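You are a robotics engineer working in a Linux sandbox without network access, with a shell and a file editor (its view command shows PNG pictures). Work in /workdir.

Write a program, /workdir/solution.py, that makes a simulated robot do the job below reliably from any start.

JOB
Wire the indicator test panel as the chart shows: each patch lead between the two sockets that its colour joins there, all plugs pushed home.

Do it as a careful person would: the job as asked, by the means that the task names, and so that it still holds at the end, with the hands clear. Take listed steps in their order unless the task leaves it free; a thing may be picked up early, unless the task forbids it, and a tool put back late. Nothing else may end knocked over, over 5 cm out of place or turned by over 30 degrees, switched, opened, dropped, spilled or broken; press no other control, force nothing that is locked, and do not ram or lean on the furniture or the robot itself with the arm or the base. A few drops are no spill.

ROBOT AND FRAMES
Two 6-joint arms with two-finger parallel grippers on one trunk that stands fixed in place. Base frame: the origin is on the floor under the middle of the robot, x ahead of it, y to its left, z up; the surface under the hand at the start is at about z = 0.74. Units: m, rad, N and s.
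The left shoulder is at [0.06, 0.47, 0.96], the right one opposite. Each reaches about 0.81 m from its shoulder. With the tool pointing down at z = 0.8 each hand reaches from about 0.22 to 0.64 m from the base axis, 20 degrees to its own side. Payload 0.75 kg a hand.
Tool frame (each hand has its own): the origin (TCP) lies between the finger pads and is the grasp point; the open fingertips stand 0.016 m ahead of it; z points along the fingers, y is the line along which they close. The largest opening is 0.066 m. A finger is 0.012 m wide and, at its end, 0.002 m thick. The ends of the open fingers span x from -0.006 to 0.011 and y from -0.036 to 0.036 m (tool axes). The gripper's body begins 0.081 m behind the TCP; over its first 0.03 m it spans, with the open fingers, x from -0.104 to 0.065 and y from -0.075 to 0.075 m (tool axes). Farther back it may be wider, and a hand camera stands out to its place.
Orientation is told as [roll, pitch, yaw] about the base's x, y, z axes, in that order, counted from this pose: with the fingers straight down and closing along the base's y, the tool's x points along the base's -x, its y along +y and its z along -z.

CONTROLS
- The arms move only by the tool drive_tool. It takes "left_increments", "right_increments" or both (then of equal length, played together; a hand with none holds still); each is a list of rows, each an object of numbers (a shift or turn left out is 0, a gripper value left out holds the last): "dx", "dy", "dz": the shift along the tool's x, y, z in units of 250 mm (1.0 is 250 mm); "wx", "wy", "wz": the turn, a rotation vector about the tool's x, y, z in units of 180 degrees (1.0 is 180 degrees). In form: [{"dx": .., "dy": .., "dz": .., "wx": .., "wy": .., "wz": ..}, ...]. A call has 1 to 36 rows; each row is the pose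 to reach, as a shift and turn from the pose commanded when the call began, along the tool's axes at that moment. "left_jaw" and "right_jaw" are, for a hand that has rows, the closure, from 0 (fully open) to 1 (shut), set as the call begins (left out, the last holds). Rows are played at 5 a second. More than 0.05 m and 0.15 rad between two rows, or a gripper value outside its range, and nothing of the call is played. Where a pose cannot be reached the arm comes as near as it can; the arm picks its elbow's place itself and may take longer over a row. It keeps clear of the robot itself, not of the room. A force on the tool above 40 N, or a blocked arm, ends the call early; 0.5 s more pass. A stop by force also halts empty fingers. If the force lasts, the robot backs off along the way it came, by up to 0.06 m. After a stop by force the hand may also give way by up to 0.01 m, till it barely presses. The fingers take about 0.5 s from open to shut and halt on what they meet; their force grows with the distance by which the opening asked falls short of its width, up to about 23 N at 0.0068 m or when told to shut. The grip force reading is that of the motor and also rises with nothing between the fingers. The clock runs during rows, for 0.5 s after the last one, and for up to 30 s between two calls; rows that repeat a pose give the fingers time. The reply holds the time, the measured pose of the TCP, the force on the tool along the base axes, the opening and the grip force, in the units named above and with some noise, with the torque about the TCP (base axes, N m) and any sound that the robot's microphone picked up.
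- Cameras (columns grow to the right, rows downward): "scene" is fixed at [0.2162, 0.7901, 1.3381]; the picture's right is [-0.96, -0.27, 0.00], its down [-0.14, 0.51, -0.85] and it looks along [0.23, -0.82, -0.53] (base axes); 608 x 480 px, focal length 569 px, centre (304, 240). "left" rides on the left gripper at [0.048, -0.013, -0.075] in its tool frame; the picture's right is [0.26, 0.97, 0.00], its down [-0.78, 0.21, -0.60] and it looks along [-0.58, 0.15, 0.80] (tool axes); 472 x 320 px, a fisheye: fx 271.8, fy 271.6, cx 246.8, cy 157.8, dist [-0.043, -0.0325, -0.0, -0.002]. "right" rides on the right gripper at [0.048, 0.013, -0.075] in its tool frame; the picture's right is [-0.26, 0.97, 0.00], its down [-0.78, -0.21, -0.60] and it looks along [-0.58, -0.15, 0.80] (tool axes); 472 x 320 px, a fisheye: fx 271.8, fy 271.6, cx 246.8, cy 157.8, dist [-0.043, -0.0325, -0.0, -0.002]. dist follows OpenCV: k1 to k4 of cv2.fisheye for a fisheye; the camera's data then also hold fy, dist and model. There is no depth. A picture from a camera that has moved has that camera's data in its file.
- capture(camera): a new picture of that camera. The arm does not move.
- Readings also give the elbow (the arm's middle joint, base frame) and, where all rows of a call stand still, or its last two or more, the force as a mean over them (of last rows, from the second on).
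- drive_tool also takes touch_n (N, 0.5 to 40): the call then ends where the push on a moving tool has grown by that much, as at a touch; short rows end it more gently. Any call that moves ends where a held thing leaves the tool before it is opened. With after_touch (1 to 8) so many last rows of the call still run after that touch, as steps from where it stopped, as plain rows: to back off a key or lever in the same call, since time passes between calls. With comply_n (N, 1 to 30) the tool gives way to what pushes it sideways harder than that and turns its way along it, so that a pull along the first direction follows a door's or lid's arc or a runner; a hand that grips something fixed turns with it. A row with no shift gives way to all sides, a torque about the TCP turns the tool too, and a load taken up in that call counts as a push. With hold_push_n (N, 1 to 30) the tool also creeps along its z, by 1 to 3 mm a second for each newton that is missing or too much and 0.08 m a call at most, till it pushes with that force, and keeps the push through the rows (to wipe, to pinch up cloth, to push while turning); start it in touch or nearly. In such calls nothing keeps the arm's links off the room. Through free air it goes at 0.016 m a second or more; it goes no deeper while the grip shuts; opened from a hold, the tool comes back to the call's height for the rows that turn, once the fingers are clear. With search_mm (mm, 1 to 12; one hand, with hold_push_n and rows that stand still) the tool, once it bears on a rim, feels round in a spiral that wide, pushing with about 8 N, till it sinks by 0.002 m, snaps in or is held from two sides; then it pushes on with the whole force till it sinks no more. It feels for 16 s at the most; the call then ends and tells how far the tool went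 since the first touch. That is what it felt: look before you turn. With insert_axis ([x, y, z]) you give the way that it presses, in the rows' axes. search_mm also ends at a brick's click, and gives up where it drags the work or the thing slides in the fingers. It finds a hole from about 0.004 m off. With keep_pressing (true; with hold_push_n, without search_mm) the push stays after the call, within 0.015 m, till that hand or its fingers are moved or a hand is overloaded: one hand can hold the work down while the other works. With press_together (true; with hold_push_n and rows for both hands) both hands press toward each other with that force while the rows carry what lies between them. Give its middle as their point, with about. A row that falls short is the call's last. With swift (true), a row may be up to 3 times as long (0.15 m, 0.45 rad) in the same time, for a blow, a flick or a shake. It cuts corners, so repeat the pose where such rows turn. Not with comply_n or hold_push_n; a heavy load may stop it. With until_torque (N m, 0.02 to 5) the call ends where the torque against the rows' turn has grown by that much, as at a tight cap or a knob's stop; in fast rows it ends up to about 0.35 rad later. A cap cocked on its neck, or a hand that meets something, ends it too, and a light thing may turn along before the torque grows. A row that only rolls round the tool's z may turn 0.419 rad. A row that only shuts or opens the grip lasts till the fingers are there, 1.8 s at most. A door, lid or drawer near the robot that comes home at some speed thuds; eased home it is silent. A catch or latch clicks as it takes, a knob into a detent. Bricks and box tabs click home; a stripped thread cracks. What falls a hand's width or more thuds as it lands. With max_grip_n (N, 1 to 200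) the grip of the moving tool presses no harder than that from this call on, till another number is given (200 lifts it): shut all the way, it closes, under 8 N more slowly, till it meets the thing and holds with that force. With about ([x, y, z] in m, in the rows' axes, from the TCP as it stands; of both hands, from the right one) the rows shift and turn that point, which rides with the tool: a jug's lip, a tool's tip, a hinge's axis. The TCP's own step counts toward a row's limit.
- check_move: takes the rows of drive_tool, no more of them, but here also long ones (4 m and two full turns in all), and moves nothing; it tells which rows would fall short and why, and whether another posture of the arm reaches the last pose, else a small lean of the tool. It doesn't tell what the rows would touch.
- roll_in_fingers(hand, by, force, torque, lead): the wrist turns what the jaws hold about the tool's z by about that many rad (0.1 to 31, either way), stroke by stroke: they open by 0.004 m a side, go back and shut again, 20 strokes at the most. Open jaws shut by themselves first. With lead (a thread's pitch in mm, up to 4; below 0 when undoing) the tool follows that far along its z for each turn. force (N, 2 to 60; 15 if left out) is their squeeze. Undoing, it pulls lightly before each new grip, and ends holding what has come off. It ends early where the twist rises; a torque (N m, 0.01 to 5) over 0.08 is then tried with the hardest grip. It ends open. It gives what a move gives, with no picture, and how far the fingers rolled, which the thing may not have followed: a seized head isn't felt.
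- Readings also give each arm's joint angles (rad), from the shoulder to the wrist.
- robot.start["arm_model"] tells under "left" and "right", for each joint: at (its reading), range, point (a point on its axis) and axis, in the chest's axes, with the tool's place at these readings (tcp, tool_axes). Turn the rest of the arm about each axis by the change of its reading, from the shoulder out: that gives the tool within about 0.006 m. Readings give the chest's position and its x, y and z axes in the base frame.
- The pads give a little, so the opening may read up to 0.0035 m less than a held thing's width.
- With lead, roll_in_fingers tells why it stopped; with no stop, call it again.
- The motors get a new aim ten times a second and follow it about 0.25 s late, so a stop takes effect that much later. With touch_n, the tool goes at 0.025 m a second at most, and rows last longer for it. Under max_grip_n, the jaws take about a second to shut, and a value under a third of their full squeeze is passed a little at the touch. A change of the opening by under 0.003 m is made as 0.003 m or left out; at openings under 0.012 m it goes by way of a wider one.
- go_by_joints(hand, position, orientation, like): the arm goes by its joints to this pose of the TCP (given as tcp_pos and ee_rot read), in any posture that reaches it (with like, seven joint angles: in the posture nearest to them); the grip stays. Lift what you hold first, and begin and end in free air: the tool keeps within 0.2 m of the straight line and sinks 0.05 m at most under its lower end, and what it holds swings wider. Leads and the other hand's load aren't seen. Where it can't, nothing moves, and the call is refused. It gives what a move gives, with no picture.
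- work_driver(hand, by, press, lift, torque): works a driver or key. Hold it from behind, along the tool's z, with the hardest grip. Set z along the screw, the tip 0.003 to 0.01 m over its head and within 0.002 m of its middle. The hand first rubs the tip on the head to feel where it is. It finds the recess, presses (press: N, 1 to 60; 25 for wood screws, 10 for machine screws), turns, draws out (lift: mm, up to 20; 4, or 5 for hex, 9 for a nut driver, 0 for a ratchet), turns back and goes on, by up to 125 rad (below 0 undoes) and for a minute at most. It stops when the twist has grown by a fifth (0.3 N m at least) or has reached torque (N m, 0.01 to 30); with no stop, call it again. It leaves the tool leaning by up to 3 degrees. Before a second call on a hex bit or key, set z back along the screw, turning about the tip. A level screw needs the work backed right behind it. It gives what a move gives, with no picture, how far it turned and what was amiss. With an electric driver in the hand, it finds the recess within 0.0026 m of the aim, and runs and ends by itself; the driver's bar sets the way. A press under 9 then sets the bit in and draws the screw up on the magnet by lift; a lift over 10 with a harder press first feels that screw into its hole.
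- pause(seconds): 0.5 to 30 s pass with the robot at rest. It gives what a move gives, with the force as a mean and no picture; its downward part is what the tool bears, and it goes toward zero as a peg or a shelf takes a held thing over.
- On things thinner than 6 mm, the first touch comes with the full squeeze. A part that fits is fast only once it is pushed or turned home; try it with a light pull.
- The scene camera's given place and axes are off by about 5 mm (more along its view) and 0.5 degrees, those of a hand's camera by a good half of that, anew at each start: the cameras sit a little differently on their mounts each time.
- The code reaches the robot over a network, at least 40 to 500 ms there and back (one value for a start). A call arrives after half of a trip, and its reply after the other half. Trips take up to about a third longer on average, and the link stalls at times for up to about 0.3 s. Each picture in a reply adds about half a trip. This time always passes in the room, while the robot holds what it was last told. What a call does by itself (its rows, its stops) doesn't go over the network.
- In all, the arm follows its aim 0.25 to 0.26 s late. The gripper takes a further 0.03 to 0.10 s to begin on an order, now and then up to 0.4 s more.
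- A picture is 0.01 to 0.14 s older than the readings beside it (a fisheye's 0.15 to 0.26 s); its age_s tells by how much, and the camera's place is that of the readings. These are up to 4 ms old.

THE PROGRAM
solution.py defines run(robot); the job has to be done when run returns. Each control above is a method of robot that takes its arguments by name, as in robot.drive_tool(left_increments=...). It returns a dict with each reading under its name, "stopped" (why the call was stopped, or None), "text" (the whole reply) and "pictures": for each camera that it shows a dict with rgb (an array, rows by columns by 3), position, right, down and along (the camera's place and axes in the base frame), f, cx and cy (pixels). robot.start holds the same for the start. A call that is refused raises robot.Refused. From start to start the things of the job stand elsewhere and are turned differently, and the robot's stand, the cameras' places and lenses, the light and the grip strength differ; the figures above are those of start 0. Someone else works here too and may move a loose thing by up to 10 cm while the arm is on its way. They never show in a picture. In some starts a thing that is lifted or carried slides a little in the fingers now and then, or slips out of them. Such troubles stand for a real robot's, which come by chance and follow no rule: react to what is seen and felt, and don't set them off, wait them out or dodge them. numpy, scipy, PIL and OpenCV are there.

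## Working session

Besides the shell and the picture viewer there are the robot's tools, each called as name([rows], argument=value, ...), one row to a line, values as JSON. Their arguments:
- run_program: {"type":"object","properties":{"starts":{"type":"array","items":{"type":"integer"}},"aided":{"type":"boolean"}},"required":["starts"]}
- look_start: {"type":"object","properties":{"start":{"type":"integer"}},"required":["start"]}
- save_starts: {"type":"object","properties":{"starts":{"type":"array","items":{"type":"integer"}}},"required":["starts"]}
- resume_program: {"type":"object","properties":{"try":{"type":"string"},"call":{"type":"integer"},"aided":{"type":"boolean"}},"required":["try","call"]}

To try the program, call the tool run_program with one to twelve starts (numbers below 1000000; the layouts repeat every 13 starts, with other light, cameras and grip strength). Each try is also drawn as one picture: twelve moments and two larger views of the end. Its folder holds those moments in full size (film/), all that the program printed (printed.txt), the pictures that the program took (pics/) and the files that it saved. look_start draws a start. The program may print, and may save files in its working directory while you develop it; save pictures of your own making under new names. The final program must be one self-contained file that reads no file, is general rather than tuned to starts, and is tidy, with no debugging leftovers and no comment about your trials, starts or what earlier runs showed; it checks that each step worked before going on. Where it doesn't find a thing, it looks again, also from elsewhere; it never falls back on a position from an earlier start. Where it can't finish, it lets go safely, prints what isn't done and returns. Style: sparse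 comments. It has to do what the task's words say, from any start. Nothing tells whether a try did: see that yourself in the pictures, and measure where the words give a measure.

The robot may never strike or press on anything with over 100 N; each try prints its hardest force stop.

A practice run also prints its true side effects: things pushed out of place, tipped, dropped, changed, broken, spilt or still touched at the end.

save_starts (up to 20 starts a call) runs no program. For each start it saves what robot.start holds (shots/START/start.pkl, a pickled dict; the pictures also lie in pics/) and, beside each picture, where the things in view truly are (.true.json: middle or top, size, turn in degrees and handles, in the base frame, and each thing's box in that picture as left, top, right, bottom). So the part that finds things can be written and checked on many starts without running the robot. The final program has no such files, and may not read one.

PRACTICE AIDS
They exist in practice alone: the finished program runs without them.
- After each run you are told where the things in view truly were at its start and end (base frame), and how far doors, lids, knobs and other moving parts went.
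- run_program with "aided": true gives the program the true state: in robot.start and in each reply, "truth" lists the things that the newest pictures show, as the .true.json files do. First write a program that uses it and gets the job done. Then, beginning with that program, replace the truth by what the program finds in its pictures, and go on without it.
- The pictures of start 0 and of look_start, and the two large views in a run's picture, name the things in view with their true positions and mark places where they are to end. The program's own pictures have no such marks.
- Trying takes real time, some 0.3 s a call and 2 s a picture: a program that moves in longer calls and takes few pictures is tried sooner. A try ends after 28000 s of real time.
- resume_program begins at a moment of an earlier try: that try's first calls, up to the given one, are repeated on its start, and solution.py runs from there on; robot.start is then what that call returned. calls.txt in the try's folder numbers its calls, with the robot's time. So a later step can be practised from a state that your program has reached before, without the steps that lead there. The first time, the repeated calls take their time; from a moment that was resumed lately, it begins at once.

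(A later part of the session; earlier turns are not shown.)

```bash
cd /workdir; cat src/60_plan.py; cat dev/hook.py
```

```text
# ---------------------------------------------------------------- the order of the moves

CORD = 0.40
TILTS = {np.radians(degrees): cost for degrees, cost in ((10, 0.5), (15, 0.1), (20, 0.0), (25, 0.2), (30, 0.6))}
TABLE_LEANS = {np.radians(degrees): cost for degrees, cost in ((0, 0.0), (8, 0.4), (16, 1.2), (25, 3.0))}
SOCKET_LEANS = {np.radians(degrees): cost for degrees, cost in ((0, 0.0), (10, 0.1), (20, 0.3), (30, 0.7))}
MOVE_COST, COVER_COST, CLUTTER_COST, TWIST_COST = 2.0, 1.8, 4.0, 12.0


def easiest_lean(hand, leans, poses):
    """The cost and the lean with which the hand best reaches the poses that the function gives for a lean."""
    best = (np.inf, 0.0)
    for lean, cost in leans.items():
        if cost < best[0]:
            best = min(best, (cost + max(hand.strain(*pose) for pose in poses(-hand.side * lean)), -hand.side * lean))
    return best


def cord_course(one, other):
    """A guess of how the cord between two plugs lies."""
    t = np.linspace(0, 1, 50)[:, None]
    start, end = one.at(-BODY - RELIEF), other.at(-BODY - RELIEF)
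    for reach in np.arange(0.02, 0.3, 0.01):
        course = ((1 - t) ** 2 * ((1 + 2 * t) * start - 3 * t * reach * one.axis)
                  + t ** 2 * ((3 - 2 * t) * end - 3 * (1 - t) * reach * other.axis))
        if np.linalg.norm(np.diff(course, axis=0), axis=1).sum() > CORD:
            break
    return course[:, :2]


class Place:
    """Where a plug is or could be put: on the table or in a socket."""

    def __init__(self, plug, socket=None, back=0.013, clutter=None, doubt=0.0):
        self.plug, self.socket, self.back, self.clutter, self.doubt = plug, socket, back, clutter or {}, doubt
        self.known_grips = {}

    def grips(self, hand, backward):
        """For each tilt, the cost of the best grip here and that grip."""
        if (hand, backward) not in self.known_grips:
            grips = self.known_grips[hand, backward] = {}
            for tilt, tilt_cost in TILTS.items():
                cost, lean = easiest_lean(hand, TABLE_LEANS if self.socket is None else SOCKET_LEANS,
                                          lambda lean: self.poses(Grip(tilt, lean, self.back, backward)))
                if np.isfinite(cost):
                    grips[tilt] = (cost + tilt_cost / 2, Grip(tilt, lean, self.back, backward))
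        return self.known_grips[hand, backward]

    def poses(self, grip):
        if self.socket is None:
            return [grip.pose(self.plug), grip.pose(self.plug, 0.06)]
        axes = tool_axes(grip.tilt, 0.0, grip.lean)
        return [(self.plug.at(-grip.back - gap) - axes @ PAD, axes) for gap in (0.002, 0.05)]


class Planner:
    """Seeks an order of moves that twists no cord and takes few plugs from under one."""

    def __init__(self, hands, sockets, spots, relays):
        self.hands, self.sockets, self.spots, self.relays = hands, sockets, spots, relays
        self.transfer = functools.lru_cache(None)(self._transfer)
        self.cover = functools.lru_cache(None)(self._cover)
        self.course = functools.lru_cache(None)(lambda one, other: cord_course(one.plug, other.plug))
        self.drag = functools.lru_cache(None)(self._drag)
        self.crowds = functools.lru_cache(None)(lambda one, other: other.socket is None and one.plug.near(other.plug, 0.035))

    def _transfer(self, start, goal):
        """The cost, the hand and the grips at both ends for the best way to carry a plug."""
        ways = [(np.inf, None, None, None)]
        turned = goal.socket is None and abs(start.plug.yaw) > 1.2
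        for hand, backward in itertools.product(self.hands, (False, True)[:1 + turned]):
            for tilt, (cost, grip) in start.grips(hand, backward).items():
                if tilt in goal.grips(hand, backward):
                    end_cost, end_grip = goal.grips(hand, backward)[tilt]
                    ways.append((MOVE_COST + cost + end_cost + goal.doubt + backward, hand, grip, end_grip))
        return min(ways, key=lambda way: way[0])

    def _cover(self, place, one, other):
        gaps = np.linalg.norm(self.course(one, other) - place.plug.at(-place.back)[:2], axis=1)
        return 0.0 if place in (one, other) else COVER_COST * np.exp(-(gaps.min() / 0.025) ** 2)

    @staticmethod
    def _drag(start, goal, other):
        """The cost of twisting the cord, or of pulling at its other end."""
        if other is None:
            return TWIST_COST
        span = np.linalg.norm(goal.plug.at(-BODY - RELIEF) - other.plug.at(-BODY - RELIEF))
        before, after = (place.plug.middle[1] - other.plug.middle[1] for place in (start, goal))
        twist = TWIST_COST * np.clip((0.04 - after * np.sign(before)) / 0.06, 0, 1) ** 2
        if other.socket is not None:
            return np.inf if span > 0.86 * CORD else twist
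        return twist + 25 * max(0.0, span - 0.65 * CORD)

    def socket_for(self, colour, place, other):
        """The left plug of a lead goes into its left socket."""
        free = [s for s in self.sockets if s.plug.colour == colour and s is not other]
        divide = np.mean([p.plug.middle[1] for p in ([other] if other else free)])
        return free[0 if place.plug.middle[1] > divide else -1]

    def hindrance(self, leads, moved, place):
        """The cost of the cords at a lying plug: as seen, or as guessed for the leads that have been moved."""
        return sum(self.cover(place, *ends) if c in moved and len(ends) == 2 else CLUTTER_COST * place.clutter.get(c, 0.0)
                   for c, ends in leads.items())

    @staticmethod
    def loose_ends(leads):
        return [(colour, index, place, ends[index - 1] if len(ends) == 2 else None)
                for colour, ends in leads.items() for index, place in enumerate(ends) if place.socket is None]

    def moves(self, leads, moved):
        spots = [s for s in self.spots if not any(self.crowds(s, p) for ends in leads.values() for p in ends)]
        for colour, index, start, other in self.loose_ends(leads):
            taking = self.hindrance(leads, moved, start) + start.doubt
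            for goal in [self.socket_for(colour, start, other)] + spots:
                cost = taking + self.transfer(start, goal)[0] + self.drag(start, goal, other)
                if goal.socket is None:
                    cost += sum(0.7 + 2 * goal.plug.near(spot, 0.03) for c, spot in self.relays if c == colour)
                if np.isfinite(cost):
                    yield cost, colour, start, goal, {**leads, colour: leads[colour][:index] + (goal,) + leads[colour][index + 1:]}

    def outlook(self, leads, moved):
        """A low guess of what it costs to get the loose plugs into their sockets."""
        return sum(min(self.transfer(place, self.socket_for(colour, place, other))[0], 2.5 * MOVE_COST)
                   + 0.7 * self.hindrance(leads, moved, place) for colour, _, place, other in self.loose_ends(leads))

    def first_move(self, leads):
        """The start and the goal of the first move of the best order found, or None."""
        beam, best = [(0.0, leads, frozenset(), ())], (100 * len(self.loose_ends(leads)), ())
        for _ in range(14):
            options = {}
            for so_far, state, moved, steps in beam:
                for cost, colour, start, goal, after in self.moves(state, moved):
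                    key = tuple(after.values())
                    if key not in options or so_far + cost < options[key][0]:
                        options[key] = (so_far + cost, after, moved | {colour}, steps + ((start, goal),))
            rated = sorted(((option[0] + self.outlook(*option[1:3]), option) for option in options.values()), key=lambda r: r[0])[:40]
            for rating, (_, state, _, steps) in rated:
                best = min(best, (rating + 100 * len(self.loose_ends(state)), steps), key=lambda b: b[0])
            beam = [option for rating, option in rated if rating < best[0]]
        plog('PLAN', best[0], ' '.join('%s%s>%s' % ((s.plug.colour or '.')[0], (s.plug.middle[:2] * 100).round().astype(int), g.socket if g.socket is not None else (g.plug.middle[:2] * 100).round().astype(int)) for s, g in best[1]))  #DBG
        return best[1][0] if best[1] else None


# ======== development hook
import pickle, traceback, time
np.set_printoptions(precision=1, suppress=True, linewidth=200)
def _same(a, b):
    if isinstance(a, dict): return isinstance(b, dict) and a.keys() == b.keys() and all(_same(a[k], b[k]) for k in a)
    if isinstance(a, (list, tuple)): return isinstance(b, (list, tuple)) and len(a) == len(b) and all(_same(x, y) for x, y in zip(a, b))
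    return a == b or (isinstance(a, float) and abs(a - b) < 1e-5)
class Diverged(BaseException): pass
class Rec:
    def __init__(s, robot):
        s.r = robot; s.Refused = robot.Refused; s.old = []
        if RESUME: s.old = pickle.load(open(RESUME[0], 'rb'))[:RESUME[1] + 1]
        s.start = s.old[0][2] if s.old else robot.start
        s.log = [('start', {}, s.start)]; s.truth = s.start.get('truth')
    def __getattr__(s, name):
        def f(**kw):
            k = len(s.log)
            if k < len(s.old):
                if s.old[k][0] != name or not _same(s.old[k][1], kw): plog('DIVERGED', name, s.old[k][0]); print('DIVERGED at', k); raise Diverged()
                r = s.old[k][2]
            else:
                try: r = getattr(s.r, name)(**kw)
                except s.Refused as e: plog('REFUSED', name, str(e)[:300]); raise
            s.log.append((name, kw, r))
            if r.get('truth') is not None: s.truth = r['truth']
            if r.get('stopped'): plog('STOPPED', r['stopped'])
            extra = [l for l in r.get('text', '').split('\n') if l and not l.startswith(('stops so far', 'time', 'left', 'right', 'chest', 'taken', 'stopped'))]
            if extra: plog('TEXT', extra)
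            return r
        return f
REC = None
def plog(*a):
    with open('dbg.txt', 'a') as f: print('[%d]' % (len(REC.log) - 1), *[round(float(x), 4) if isinstance(x, (float, np.floating)) else x for x in a], file=f)
VIEWS = []; ORG = [np.zeros(3)]
def note_view(h, v, before):
    P, A = h.pose(); f = h.face_fit; ORG[0] = h.origin
    d = (P - before[0]) * 1000
    if not h.located or np.abs(d).max() > 2.5: plog('  look', h.name[0], h.located, 'corr', d, np.degrees(turn_between(before[1], A)), 'sd', np.sqrt(np.diag(h.cov))[:3] * 1000, f and (int(f.inliers.sum()), round(float(f.share), 2), round(float(f.surprise), 1)))
    VIEWS.append((len(REC.log) - 1, h.name, v, P, A, h.width, REC.truth))
def tstr(p):
    ts = [t for t in REC.truth or [] if t['name'].endswith(p.colour + ' banana plug')]
    if not ts: return ''
    t = min(ts, key=lambda t: np.linalg.norm(np.array(t['centre']) - ORG[0] - p.at(-0.012)))
    return 'TRUE %s %d %d' % ((np.array(t['centre']) - ORG[0]) * 1000, t['yaw'] - 90, t['tilt'])
MOST_MOVES = 20; MAPS = []
def top_picture(tables):
    nearest = np.argmin([np.where(t.seen, t.range, np.inf) for t in tables], axis=0)
    ims = np.array([t.view.rectify(TABLE)[0] * t.seen[..., None] for t in tables])
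    return np.ascontiguousarray(np.take_along_axis(ims, nearest[None, ..., None], axis=0)[0]).astype(np.uint8)
def note_plan(tables, leads, planner, move):
    im = top_picture(tables); px = lambda p: tuple(int(round(float(a))) for a in table_cells(np.r_[p[:2], 0]))
    for ends in leads.values():
        for e in ends:
            if e.socket is None: cv2.circle(im, px(e.plug.at(PIN)), 2, (0, 0, 255), -1)
        if len(ends) == 2 and any(e.socket is not None for e in ends):
            for p in cord_course(ends[0].plug, ends[1].plug)[::2]: cv2.circle(im, px(p), 0, (0, 0, 255), -1)
    for s in planner.spots if planner else []: cv2.circle(im, px(s.plug.middle), 2, (255, 255, 255), 1)
    if move: cv2.arrowedLine(im, px(move[0].plug.middle), px(move[1].plug.middle), (255, 0, 255), 1, tipLength=0.05)
    cv2.putText(im, str(len(REC.log) - 1), (70, 260), 0, 0.5, (255, 0, 255))
    MAPS.append(im[:, 65:-65]); ims = MAPS + [0 * MAPS[0]] * (-len(MAPS) % 3)
    cv2.imwrite('maps.png', np.vstack([np.hstack(ims[i:i + 3]) for i in range(0, len(ims), 3)])[..., ::-1])
_run = run
def run(robot):
    global REC
    REC = Rec(robot)
    try:
        _run(REC)
    except Diverged:
        pass
    except Exception:
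        plog(traceback.format_exc()); print('CRASH', traceback.format_exc()[-600:])
    finally:
        pickle.dump(REC.log, open('log.pkl', 'wb'))
        pickle.dump([(i, n, {k: x for k, x in v.__dict__.items() if k not in ('rgb', 'clear')}, P, A, w, t) for i, n, v, P, A, w, t in VIEWS], open('views.pkl', 'wb'))
```

```bash
cd /workdir; cat src/70_job.py
```

```text
# ---------------------------------------------------------------- the job

TABLE_Z = 0.74
# Places over the table from which it is searched, each with the hand's tilt: the usual ones, and more for a close search.
SURVEY = [(-0.19, y, 0.17, -8) for y in (0.27, 0.16, 0.05, -0.06, -0.17, -0.28)]
CLOSE_SURVEY = [(x, y, z, tilt) for y in (0.38, 0.3, 0.21, 0.11, 0.0, -0.11, -0.22, -0.31, -0.38)
                for x, z, tilt in ((-0.11, 0.13, -10), (-0.24, 0.15, -25))]
GRIP_BACKS = {0.009: 0.12, 0.013: 0.0, 0.017: 0.04, 0.021: 0.15}
MOST_MOVES = 30


class Job:
    def __init__(self, robot):
        self.robot = robot
        self.hands = [Hand(robot, name) for name in ("left", "right")]
        self.set_origin(np.array([0.53, 0.0, TABLE_Z]))
        self.sockets, self.spots = [], []
        self.gaps, self.forces = {}, {}
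        self.failures, self.relays = [], []

    def set_origin(self, origin):
        self.origin = origin
        for hand in self.hands:
            hand.origin = origin
            hand.seen_at = hand.pose()

    def park(self, hand):
        hand.jump(np.array([0.27, 0.34 * hand.side, 0.9]) - self.origin, tool_axes(0.0))

    def look_from(self, hand, x, y, z, tilt):
        hand.move((np.array([x, y, z]), tool_axes(np.radians(tilt))), step=0.04, rest=2, width=hand.OPENING)
        return hand.look()

    def find_panel(self):
        for hand in self.hands:
            self.park(hand)
        view = View(self.robot.capture(camera="scene")["pictures"]["scene"])
        view = view.placed(view.position - self.origin, view.axes)
        fit = locate_by_face(view, np.zeros(3), variances(0.1, 0.2, 0.01, 0.005, 0.005, 0.1), (0.09, 0.2, 0.02, 0))
        self.set_origin(self.origin - fit.x[:3] * [1, 1, 0])
        plog('origin', self.origin * 1000, int(fit.inliers.sum()), fit.share, np.degrees(fit.x[3:6]))  #DBG
        return view.placed(view.position + fit.x[:3], view.axes)

    def calibrate(self, hand):
        views = []
        for y, tilt in ((0.3, 10), (0.18, -12)):
            hand.move((np.array([-0.22, y * hand.side - self.origin[1], 0.2]), tool_axes(np.radians(tilt))), step=0.04, rest=1)
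            views.append(hand.snap())
        position, share = fit_mount(views[0], np.max([view.rgb.mean(axis=2) for view in views], axis=0), hand.width)
        plog('mount', (position - hand.mount[0]) * 1000, share)  #DBG
        hand.mount = (position, hand.mount[1])
        y = 0.15 * hand.side - self.origin[1]
        self.look_from(hand, -0.22, y, 0.17, 15)
        self.look_from(hand, -0.14, y, 0.1, 15)
        self.park(hand)

    def survey(self, stations):
        tables = []
        for hand in self.hands:
            own = [s for s in stations if (s[1] + self.origin[1]) * hand.side > 0
                   and np.isfinite(hand.strain(np.array(s[:3]), tool_axes(np.radians(s[3]))))]
            tables += [TableView(self.look_from(hand, *station)) for station in sorted(own, key=lambda s: -s[1] * hand.side)]
            self.park(hand)
        return tables

    def failures_at(self, plug):
        return [back for other, back in self.failures if other.colour == plug.colour and other.near(plug, 0.02)]

    def lying_plugs(self, tables, colour, count):
        """The places of the most clearly seen plugs of a colour."""
        fits = [(fit, table) for table in tables for fit in table.plugs(colour) if fit.inliers.sum() >= 30 and fit.share > 0.55]
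        fits.sort(key=lambda f: 60 * np.linalg.norm(f[0].plug.middle - f[1].view.position) - f[0].inliers.sum())
        places = []
        for fit, table in fits:
            if len(places) < count and not any(fit.plug.near(place.plug, 0.016) for place in places):
                failed = self.failures_at(fit.plug)
                back = min(GRIP_BACKS, key=lambda b: GRIP_BACKS[b] + 0.2 * failed.count(b) + sum(table.clutter(fit.plug, b).values()))
                places.append(Place(fit.plug, None, back, table.clutter(fit.plug, back), len(failed) + 2.0 * (fit.inliers.sum() < 41)))
                plog('seen', colour, fit.plug.at(-0.012)[:2] * 1000, round(np.degrees(fit.plug.yaw)), int(fit.inliers.sum()), back, {c[0]: round(v, 2) for c, v in places[-1].clutter.items() if v > 0.03}, tstr(fit.plug))  #DBG
        return places

    def leads(self, tables):
        """For each colour, where the lead's ends are."""
        leads = {}
        for colour in COLOURS:
            plugged = [s for s in self.sockets if s.plug.colour == colour and s.socket in self.gaps]
            leads[colour] = tuple(plugged + (self.lying_plugs(tables, colour, 2 - len(plugged)) if len(plugged) < 2 else []))
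        return leads

    def free_spots(self, tables):
        """The clearest place to lay a plug in each strip of the table."""
        taken = cv2.blur(cv2.dilate(np.clip(2 * merged_clutter(tables) - 0.7, 0, 1), np.ones((35, 13))), (13, 13))
        grid = plane_grid(LYING_Z * Z, -Y, -X, np.arange(-0.27, 0.271, 0.005), np.arange(0.085, 0.221, 0.015)).reshape(-1, 3)
        x, y, _ = (grid + self.origin).T
        costs = CLUTTER_COST * cv2.remap(taken, table_cells(grid - 0.006 * X)[None], None, cv2.INTER_LINEAR)[0] + 6 * np.abs(x - 0.39)
        strips = np.round(np.sign(y) * np.abs(y / 0.03) ** 0.75)
        best = [np.where(strips == strip, costs, np.inf).argmin() for strip in np.unique(strips)]
        return [Place(Plug(None, grid[index] + BODY / 2 * X, X), doubt=costs[index]) for index in best]

    def next_move(self, closely):
        tables = self.survey(SURVEY)
        leads = self.leads(tables)
        if closely or any(len(ends) < 2 for ends in leads.values()):
            tables += self.survey(CLOSE_SURVEY)
            leads = self.leads(tables)
        self.spots = self.free_spots(tables)
        plog('spots', ' '.join('%s%.1f' % ((s.plug.middle[:2] * 100).round().astype(int), s.doubt) for s in self.spots))  #DBG
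        planner = Planner(self.hands, self.sockets, self.spots, self.relays)
        move = planner.first_move(leads)
        note_plan(tables, leads, planner, move)  #DBG
        return move and move + planner.transfer(*move)[1:]

    def withdraw(self, hand):
        """Opens the fingers, takes them up and away from the panel, and parks the hand."""
        try:
            if hand.width < STRADDLE - 0.004:
                hand.grip(STRADDLE)
            place, axes = hand.pose()
            clear = place + 0.035 * unit(Z - axes[2, 1] * axes[:, 1]) - 0.006 * X * (place[0] > -0.04)
            hand.move((clear, axes), (np.array([min(clear[0], -0.07), clear[1], max(clear[2], 0.12)]), axes), step=0.015, rest=0)
        except Mishap as mishap:
            print(f"While withdrawing, {mishap}.")
        self.park(hand)

    @staticmethod
    def seating(hand, socket):
        return easiest_lean(hand, SOCKET_LEANS, lambda lean: [seat_pose(socket, lean, gap) for gap in (0.0, 0.025)])

    def seat(self, hand, socket):
        """With the hand at the socket: sees whether its plug is in it, and presses it till it is seen to be home."""
        cost, lean = self.seating(hand, socket)
        for presses in range(4):
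            gap = gap_at_socket(hand.look(), self.sockets[socket].plug.colour, socket)
            if gap is None:
                self.gaps.pop(socket, None)
                return
            self.gaps[socket] = gap
            if gap < HOME_GAP or presses == 3 or not np.isfinite(cost):
                return
            self.forces[socket] = min(press_home(hand, socket, lean, gap, self.forces.get(socket, 8)), 20)

    def inspect(self, sockets):
        """Goes from socket to socket, and seats the plugs that aren't home."""
        for hand in self.hands:
            own = [n for n in sockets if hand is min(self.hands, key=lambda h: self.seating(h, n)[0])]
            for socket in own:
                lean = self.seating(hand, socket)[1]
                try:
                    hand.move(seat_pose(socket, lean, 0.03, 0.06), step=0.03, width=WIDE)
                    hand.look()
                    hand.move(seat_pose(socket, lean, 0.0, 0.03), step=0.015)
                    self.seat(hand, socket)
                    hand.move(seat_pose(socket, lean, 0.005, 0.04), step=0.015, rest=0)
                except Mishap as mishap:
                    print(f"Trying again: {mishap}.")
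                    self.withdraw(hand)
            if own:
                self.withdraw(hand)

    def lay_aside(self, held):
        """Lays a plug that didn't go in on a clear spot nearby, from where it can be taken afresh."""
        hand, grip, plug = held.hand, held.grip, held.now()
        ways = [(spot.doubt + 12 * abs(spot.plug.front[1] - plug.front[1]) + cost, spot.plug, end_grip) for spot in self.spots
                for tilt, (cost, end_grip) in spot.grips(hand, grip.backward).items() if tilt == grip.tilt]
        place, axes = hand.pose()
        try:
            hand.move((place - max(0.0, plug.front[0] + 0.06) * X, axes), step=0.008, rest=0)
            if ways:
                put_down(held, *min(ways, key=lambda way: way[0])[1:])
        except Mishap as mishap:
            print(f"While laying a plug aside, {mishap}.")

    def carry_out(self, start, goal, hand, grip, end_grip):
        plog('MOVE', hand.name, start.plug.colour, start.plug.middle[:2] * 1000, '>', goal.socket, goal.plug.middle[:2] * 1000, 'tilt/lean', np.degrees([grip.tilt, grip.lean, end_grip.lean]), grip.back, grip.backward)  #DBG
        held = None
        try:
            held = pick_up(hand, start.plug, grip, shallow=len(self.failures_at(start.plug)) % 2 == 1)
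            if goal.socket is None:
                self.relays.append((start.plug.colour, goal.plug))
                put_down(held, goal.plug, Grip(grip.tilt, end_grip.lean, grip.back, grip.backward))
            else:
                plug_in(held, goal.socket, end_grip.lean)
                held = None
                self.seat(hand, goal.socket)
        except Mishap as mishap:
            print(f"Trying again: {mishap}.")
            plog('MISHAP', mishap)  #DBG
            self.failures.append((start.plug, grip.back))
            if held and held.is_held():
                self.lay_aside(held)
        self.withdraw(hand)
        if goal.socket is not None and goal.socket in self.undone():
            self.inspect([goal.socket])

    def undone(self):
        return [n for n in range(len(SOCKET_Y)) if self.gaps.get(n, np.inf) >= HOME_GAP]

    def run(self):
        scene = self.find_panel()
        for hand in self.hands:
            self.calibrate(hand)
        self.sockets = [Place(Plug(colour, socket_place(n), X), n) for n, colour in enumerate(read_chart(scene))]
        stalls = 0
        for _ in range(MOST_MOVES):
            move = len(self.gaps) < len(self.sockets) and self.next_move(closely=stalls > 0)
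            if move:
                stalls = 0
                self.carry_out(*move)
                continue
            self.inspect(range(len(self.sockets)))
            stalls += 1
            if not self.undone() or stalls == 3:
                break
        plog('END', self.undone(), {n: round(g * 1000, 1) for n, g in sorted(self.gaps.items())})  #DBG
        note_plan(self.survey(SURVEY), {}, None, None)  #DBG


def run(robot):
    Job(robot).run()
```

```bash
cd /workdir; ls runs; ls runs/013* | head -40; ls runs/013*/* | head -30; cat dev/lib.py; cat dev/build.sh dev/exp.sh dev/stops.py dev/presses.py dev/cu.py
```

```text
002_start0
003_start1
003_start10
003_start2
003_start4
003_start5
003_start9
004_start1
005_start1
006_start1
007_start1
008_start1
009_start1
010_start13
010_start14
010_start15
010_start16
010_start17
010_start18
010_start19
010_start20
010_start21
010_start22
010_start23
010_start24
011_start14
011_start17
012_start17
013_start26
013_start27
013_start28
013_start29
013_start30
013_start31
013_start32
013_start33
013_start34
013_start35
013_start36
013_start37
runs/013_start26:
calls.txt
dbg.txt
film
film.png
log.pkl
maps.png
pics
printed.txt
solution.py
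views.pkl

runs/013_start27:
calls.txt
dbg.txt
film
film.png
log.pkl
maps.png
pics
printed.txt
solution.py
views.pkl

runs/013_start28:
calls.txt
dbg.txt
film
film.png
log.pkl
maps.png
pics
printed.txt
solution.py
views.pkl

runs/013_start29:
calls.txt
dbg.txt
film
runs/013_start26/calls.txt
runs/013_start26/dbg.txt
runs/013_start26/film.png
runs/013_start26/log.pkl
runs/013_start26/maps.png
runs/013_start26/printed.txt
runs/013_start26/solution.py
runs/013_start26/views.pkl
runs/013_start27/calls.txt
runs/013_start27/dbg.txt
runs/013_start27/film.png
runs/013_start27/log.pkl
runs/013_start27/maps.png
runs/013_start27/printed.txt
runs/013_start27/solution.py
runs/013_start27/views.pkl
runs/013_start28/calls.txt
runs/013_start28/dbg.txt
runs/013_start28/film.png
runs/013_start28/log.pkl
runs/013_start28/maps.png
runs/013_start28/printed.txt
runs/013_start28/solution.py
runs/013_start28/views.pkl
runs/013_start29/calls.txt
runs/013_start29/dbg.txt
runs/013_start29/film.png
runs/013_start29/log.pkl
runs/013_start29/maps.png
runs/013_start29/printed.txt
import pickle, sys, glob, time
exec(''.join(open(f).read() for f in sorted(glob.glob('/workdir/src/*.py'))))
sys.path.insert(0,'/workdir/dev')
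from mont import mont, overlay
np.set_printoptions(precision=1, suppress=True, linewidth=200)
LOG={}
plog=lambda *a: None
tstr=lambda p: ""
def load_views(path):
    out=[]
    for i,n,d,P,A,w,t in pickle.load(open(path,'rb')):
        v=View.__new__(View)
        if 'rgb' not in d:
            if LOG.get('path')!=path: LOG.update(path=path,log=pickle.load(open(path.replace('views.pkl','log.pkl'),'rb')))
            v=View(LOG['log'][i][2]['pictures'][n]); v.__dict__.update(d)
            if n!='scene': v.clear[finger_mask(v.placed(A.T@(v.position-P),A.T@v.axes),w)]=0
        v.__dict__.update(d); out.append((i,n,v,P,A,w,t))
    return out
def crop(v, centre, half=60, scale=4, gain=1.0, im=None):
    u=np.round(v.project(centre)).astype(int); s=1 if im is None else im.shape[1]//v.rgb.shape[1]
    src=v.rgb if im is None else im
    pad=cv2.copyMakeBorder(src,400*s,400*s,400*s,400*s,cv2.BORDER_CONSTANT)
    c=pad[(u[1]-half+400)*s:(u[1]+half+400)*s,(u[0]-half+400)*s:(u[0]+half+400)*s]
    c=cv2.resize(c,(2*half*scale,)*2,interpolation=cv2.INTER_CUBIC)
    return np.clip(c[::-1,::-1]*float(gain),0,255).astype(np.uint8)
def load_fits(pattern, kind):
    out=[]
    for f in sorted(glob.glob(f'/workdir/runs/{pattern}/fits.pkl')):
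        for k,i,vd,gd,ex,t in pickle.load(open(f,'rb')):
            if k==kind:
                v=View.__new__(View); v.__dict__.update(vd); out.append((f.split('/')[-2][-2:],i,v,Plug(gd['colour'],gd['front'],gd['axis']),ex,t))
    return out
def show_fit(v,fit,half=60,scale=2.5):
    im=cv2.resize(v.rgb,None,fx=4,fy=4,interpolation=cv2.INTER_CUBIC)
    px,nm=plug_outline(v,fit.plug,plug_contour((v.position-fit.plug.front)@fit.plug.axis))
    for p,a,b in zip(px,fit.visible,fit.inliers):
        if a: cv2.circle(im,tuple(np.round(p*4+1.5).astype(int)),2,(255,255,255) if b else (255,0,255),-1)
    u=np.round(v.project(fit.plug.at(-0.017))*4).astype(int); h=half*4
    c=cv2.copyMakeBorder(im,1600,1600,1600,1600,0)[u[1]+1600-h:u[1]+1600+h,u[0]+1600-h:u[0]+1600+h]
    return np.ascontiguousarray(cv2.resize(c,(int(2*half*scale),)*2,interpolation=cv2.INTER_AREA)[::-1,::-1])
def sheet(ims,c=4):
    ims=list(ims)+[0*ims[0]]*(-len(ims)%c); cv2.imwrite('/workdir/view/m.png',np.vstack([np.hstack(ims[i:i+c]) for i in range(0,len(ims),c)])[...,::-1])
#!/bin/bash
# build.sh "extra files" [run call]
cd /workdir
cat src/*.py $1 dev/hook.py > solution.py
if [ -n "$2" ]; then echo "RESUME = ('/workdir/runs/$2/log.pkl', $3)" >> solution.py; else echo "RESUME = None" >> solution.py; fi
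python3 -c "import solution"
#!/bin/bash
# exp.sh run call file : the run's own program up to that call, then experiment(hand...) from the file
cd /workdir
grep -v "^RESUME = " runs/$1/solution.py > solution.py
cat $3 >> solution.py
cat >> solution.py <<F

RESUME = ('/workdir/runs/$1/log.pkl', $2)
_drive = Hand.drive
def _patched(self, *a, **k):
    r = _drive(self, *a, **k)
    if len(REC.log) - 1 == $2:
        open('dbg.txt', 'w').close(); experiment(self); raise Diverged()
    return r
Hand.drive = _patched
F
python3 -c "import solution"
import sys,glob,re,collections
C=collections.Counter()
for f in sorted(glob.glob(f'/workdir/runs/{sys.argv[1]}_*/dbg.txt')):
    L=[l.rstrip() for l in open(f) if 'TEXT' not in l or 'heard' in l]
    for i,l in enumerate(L):
        if 'STOPPED' in l:
            prev=[x for x in L[max(0,i-6):i] if not re.search(r'\] +(go|look|pin) ',x)]
            p=prev[-1] if prev else L[i-1]
            kind='force' if 'force on' in l else 'left' if 'held thing' in l else 'blocked'
            k=re.sub(r'^\[\d+\] +','',p).split()[0]; C[kind,k]+=1
            if len(sys.argv)>2 and kind in sys.argv[2]: print(f.split('/')[-2][-2:],l.split()[0],re.search(r'row \d+',l).group(),re.sub(r' +',' ',p)[:95])
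print(C)
import sys,glob,re
for f in sorted(glob.glob(f'/workdir/runs/{sys.argv[1]}_*/dbg.txt')):
    out=[]; cur=None; sock=None; hand='?'
    for l in open(f):
        m=re.search(r'\]   go (.)',l)
        if m: hand=m.group(1)
        m=re.search(r'socket (\d) gap',l)
        if m: sock=m.group(1)
        m=re.search(r'press (\S+) miss \[(.*?)\] F \[.*?\] (\S+) TRUE \[.*?\] (-?\d+) (\d+)',l)
        if m:
            mi=[float(x) for x in m.group(2).split()]
            if cur is None: cur=dict(s=sock,h=hand,e='-',rows=[]); out.append(cur)
            cur['rows'].append((int(m.group(1)),mi,float(m.group(3)),int(m.group(4)),int(m.group(5))-90))
        elif 'snap' in l and cur: cur['e']='S'
        elif 'STOPPED' in l and cur: cur['e']=cur['e'].strip('-')+('F' if 'force on' in l else 'L'); cur=None
        elif 'socket' in l or 'MOVE' in l: cur=None
    def fmt(c):
        r=c['rows'][-2] if len(c['rows'])>1 and 'S' in c['e'] else c['rows'][-1]
        return '%s%s:%d%s w%.0f y%+.1f z%+.1f(%d,%d)'%(c['s'],c['h'],c['rows'][-1][0],c['e'],r[2]*1e4,r[1][1],r[1][2],r[3],r[4])
    print(f.split('/')[-2][-2:],' | '.join(fmt(c) for c in out))
exec(open('/workdir/dev/lib.py').read())
run=sys.argv[1]; want=[int(a) for a in sys.argv[2:]]
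vs={v[0]:v for v in load_views(f'runs/{run}/views.pkl')}
ims=[]
for i in want:
    j=min(vs,key=lambda k:abs(k-i)); v=vs[j][2]; im=v.rgb.copy()
    edge=cv2.morphologyEx(v.clear,cv2.MORPH_GRADIENT,np.ones((2,2)))>0; im[edge]=im[edge]//2+np.array([0,0,127],np.uint8)
    im=np.ascontiguousarray(im[::-1,::-1]); cv2.putText(im,str(j),(5,15),0,0.5,(255,0,255)); ims.append(im)
c=3 if len(ims)>4 or len(ims)==3 else 2
while len(ims)%c: ims.append(0*ims[0])
cv2.imwrite('view/m.png',np.vstack([np.hstack(ims[i:i+c]) for i in range(0,len(ims),c)])[...,::-1])
```

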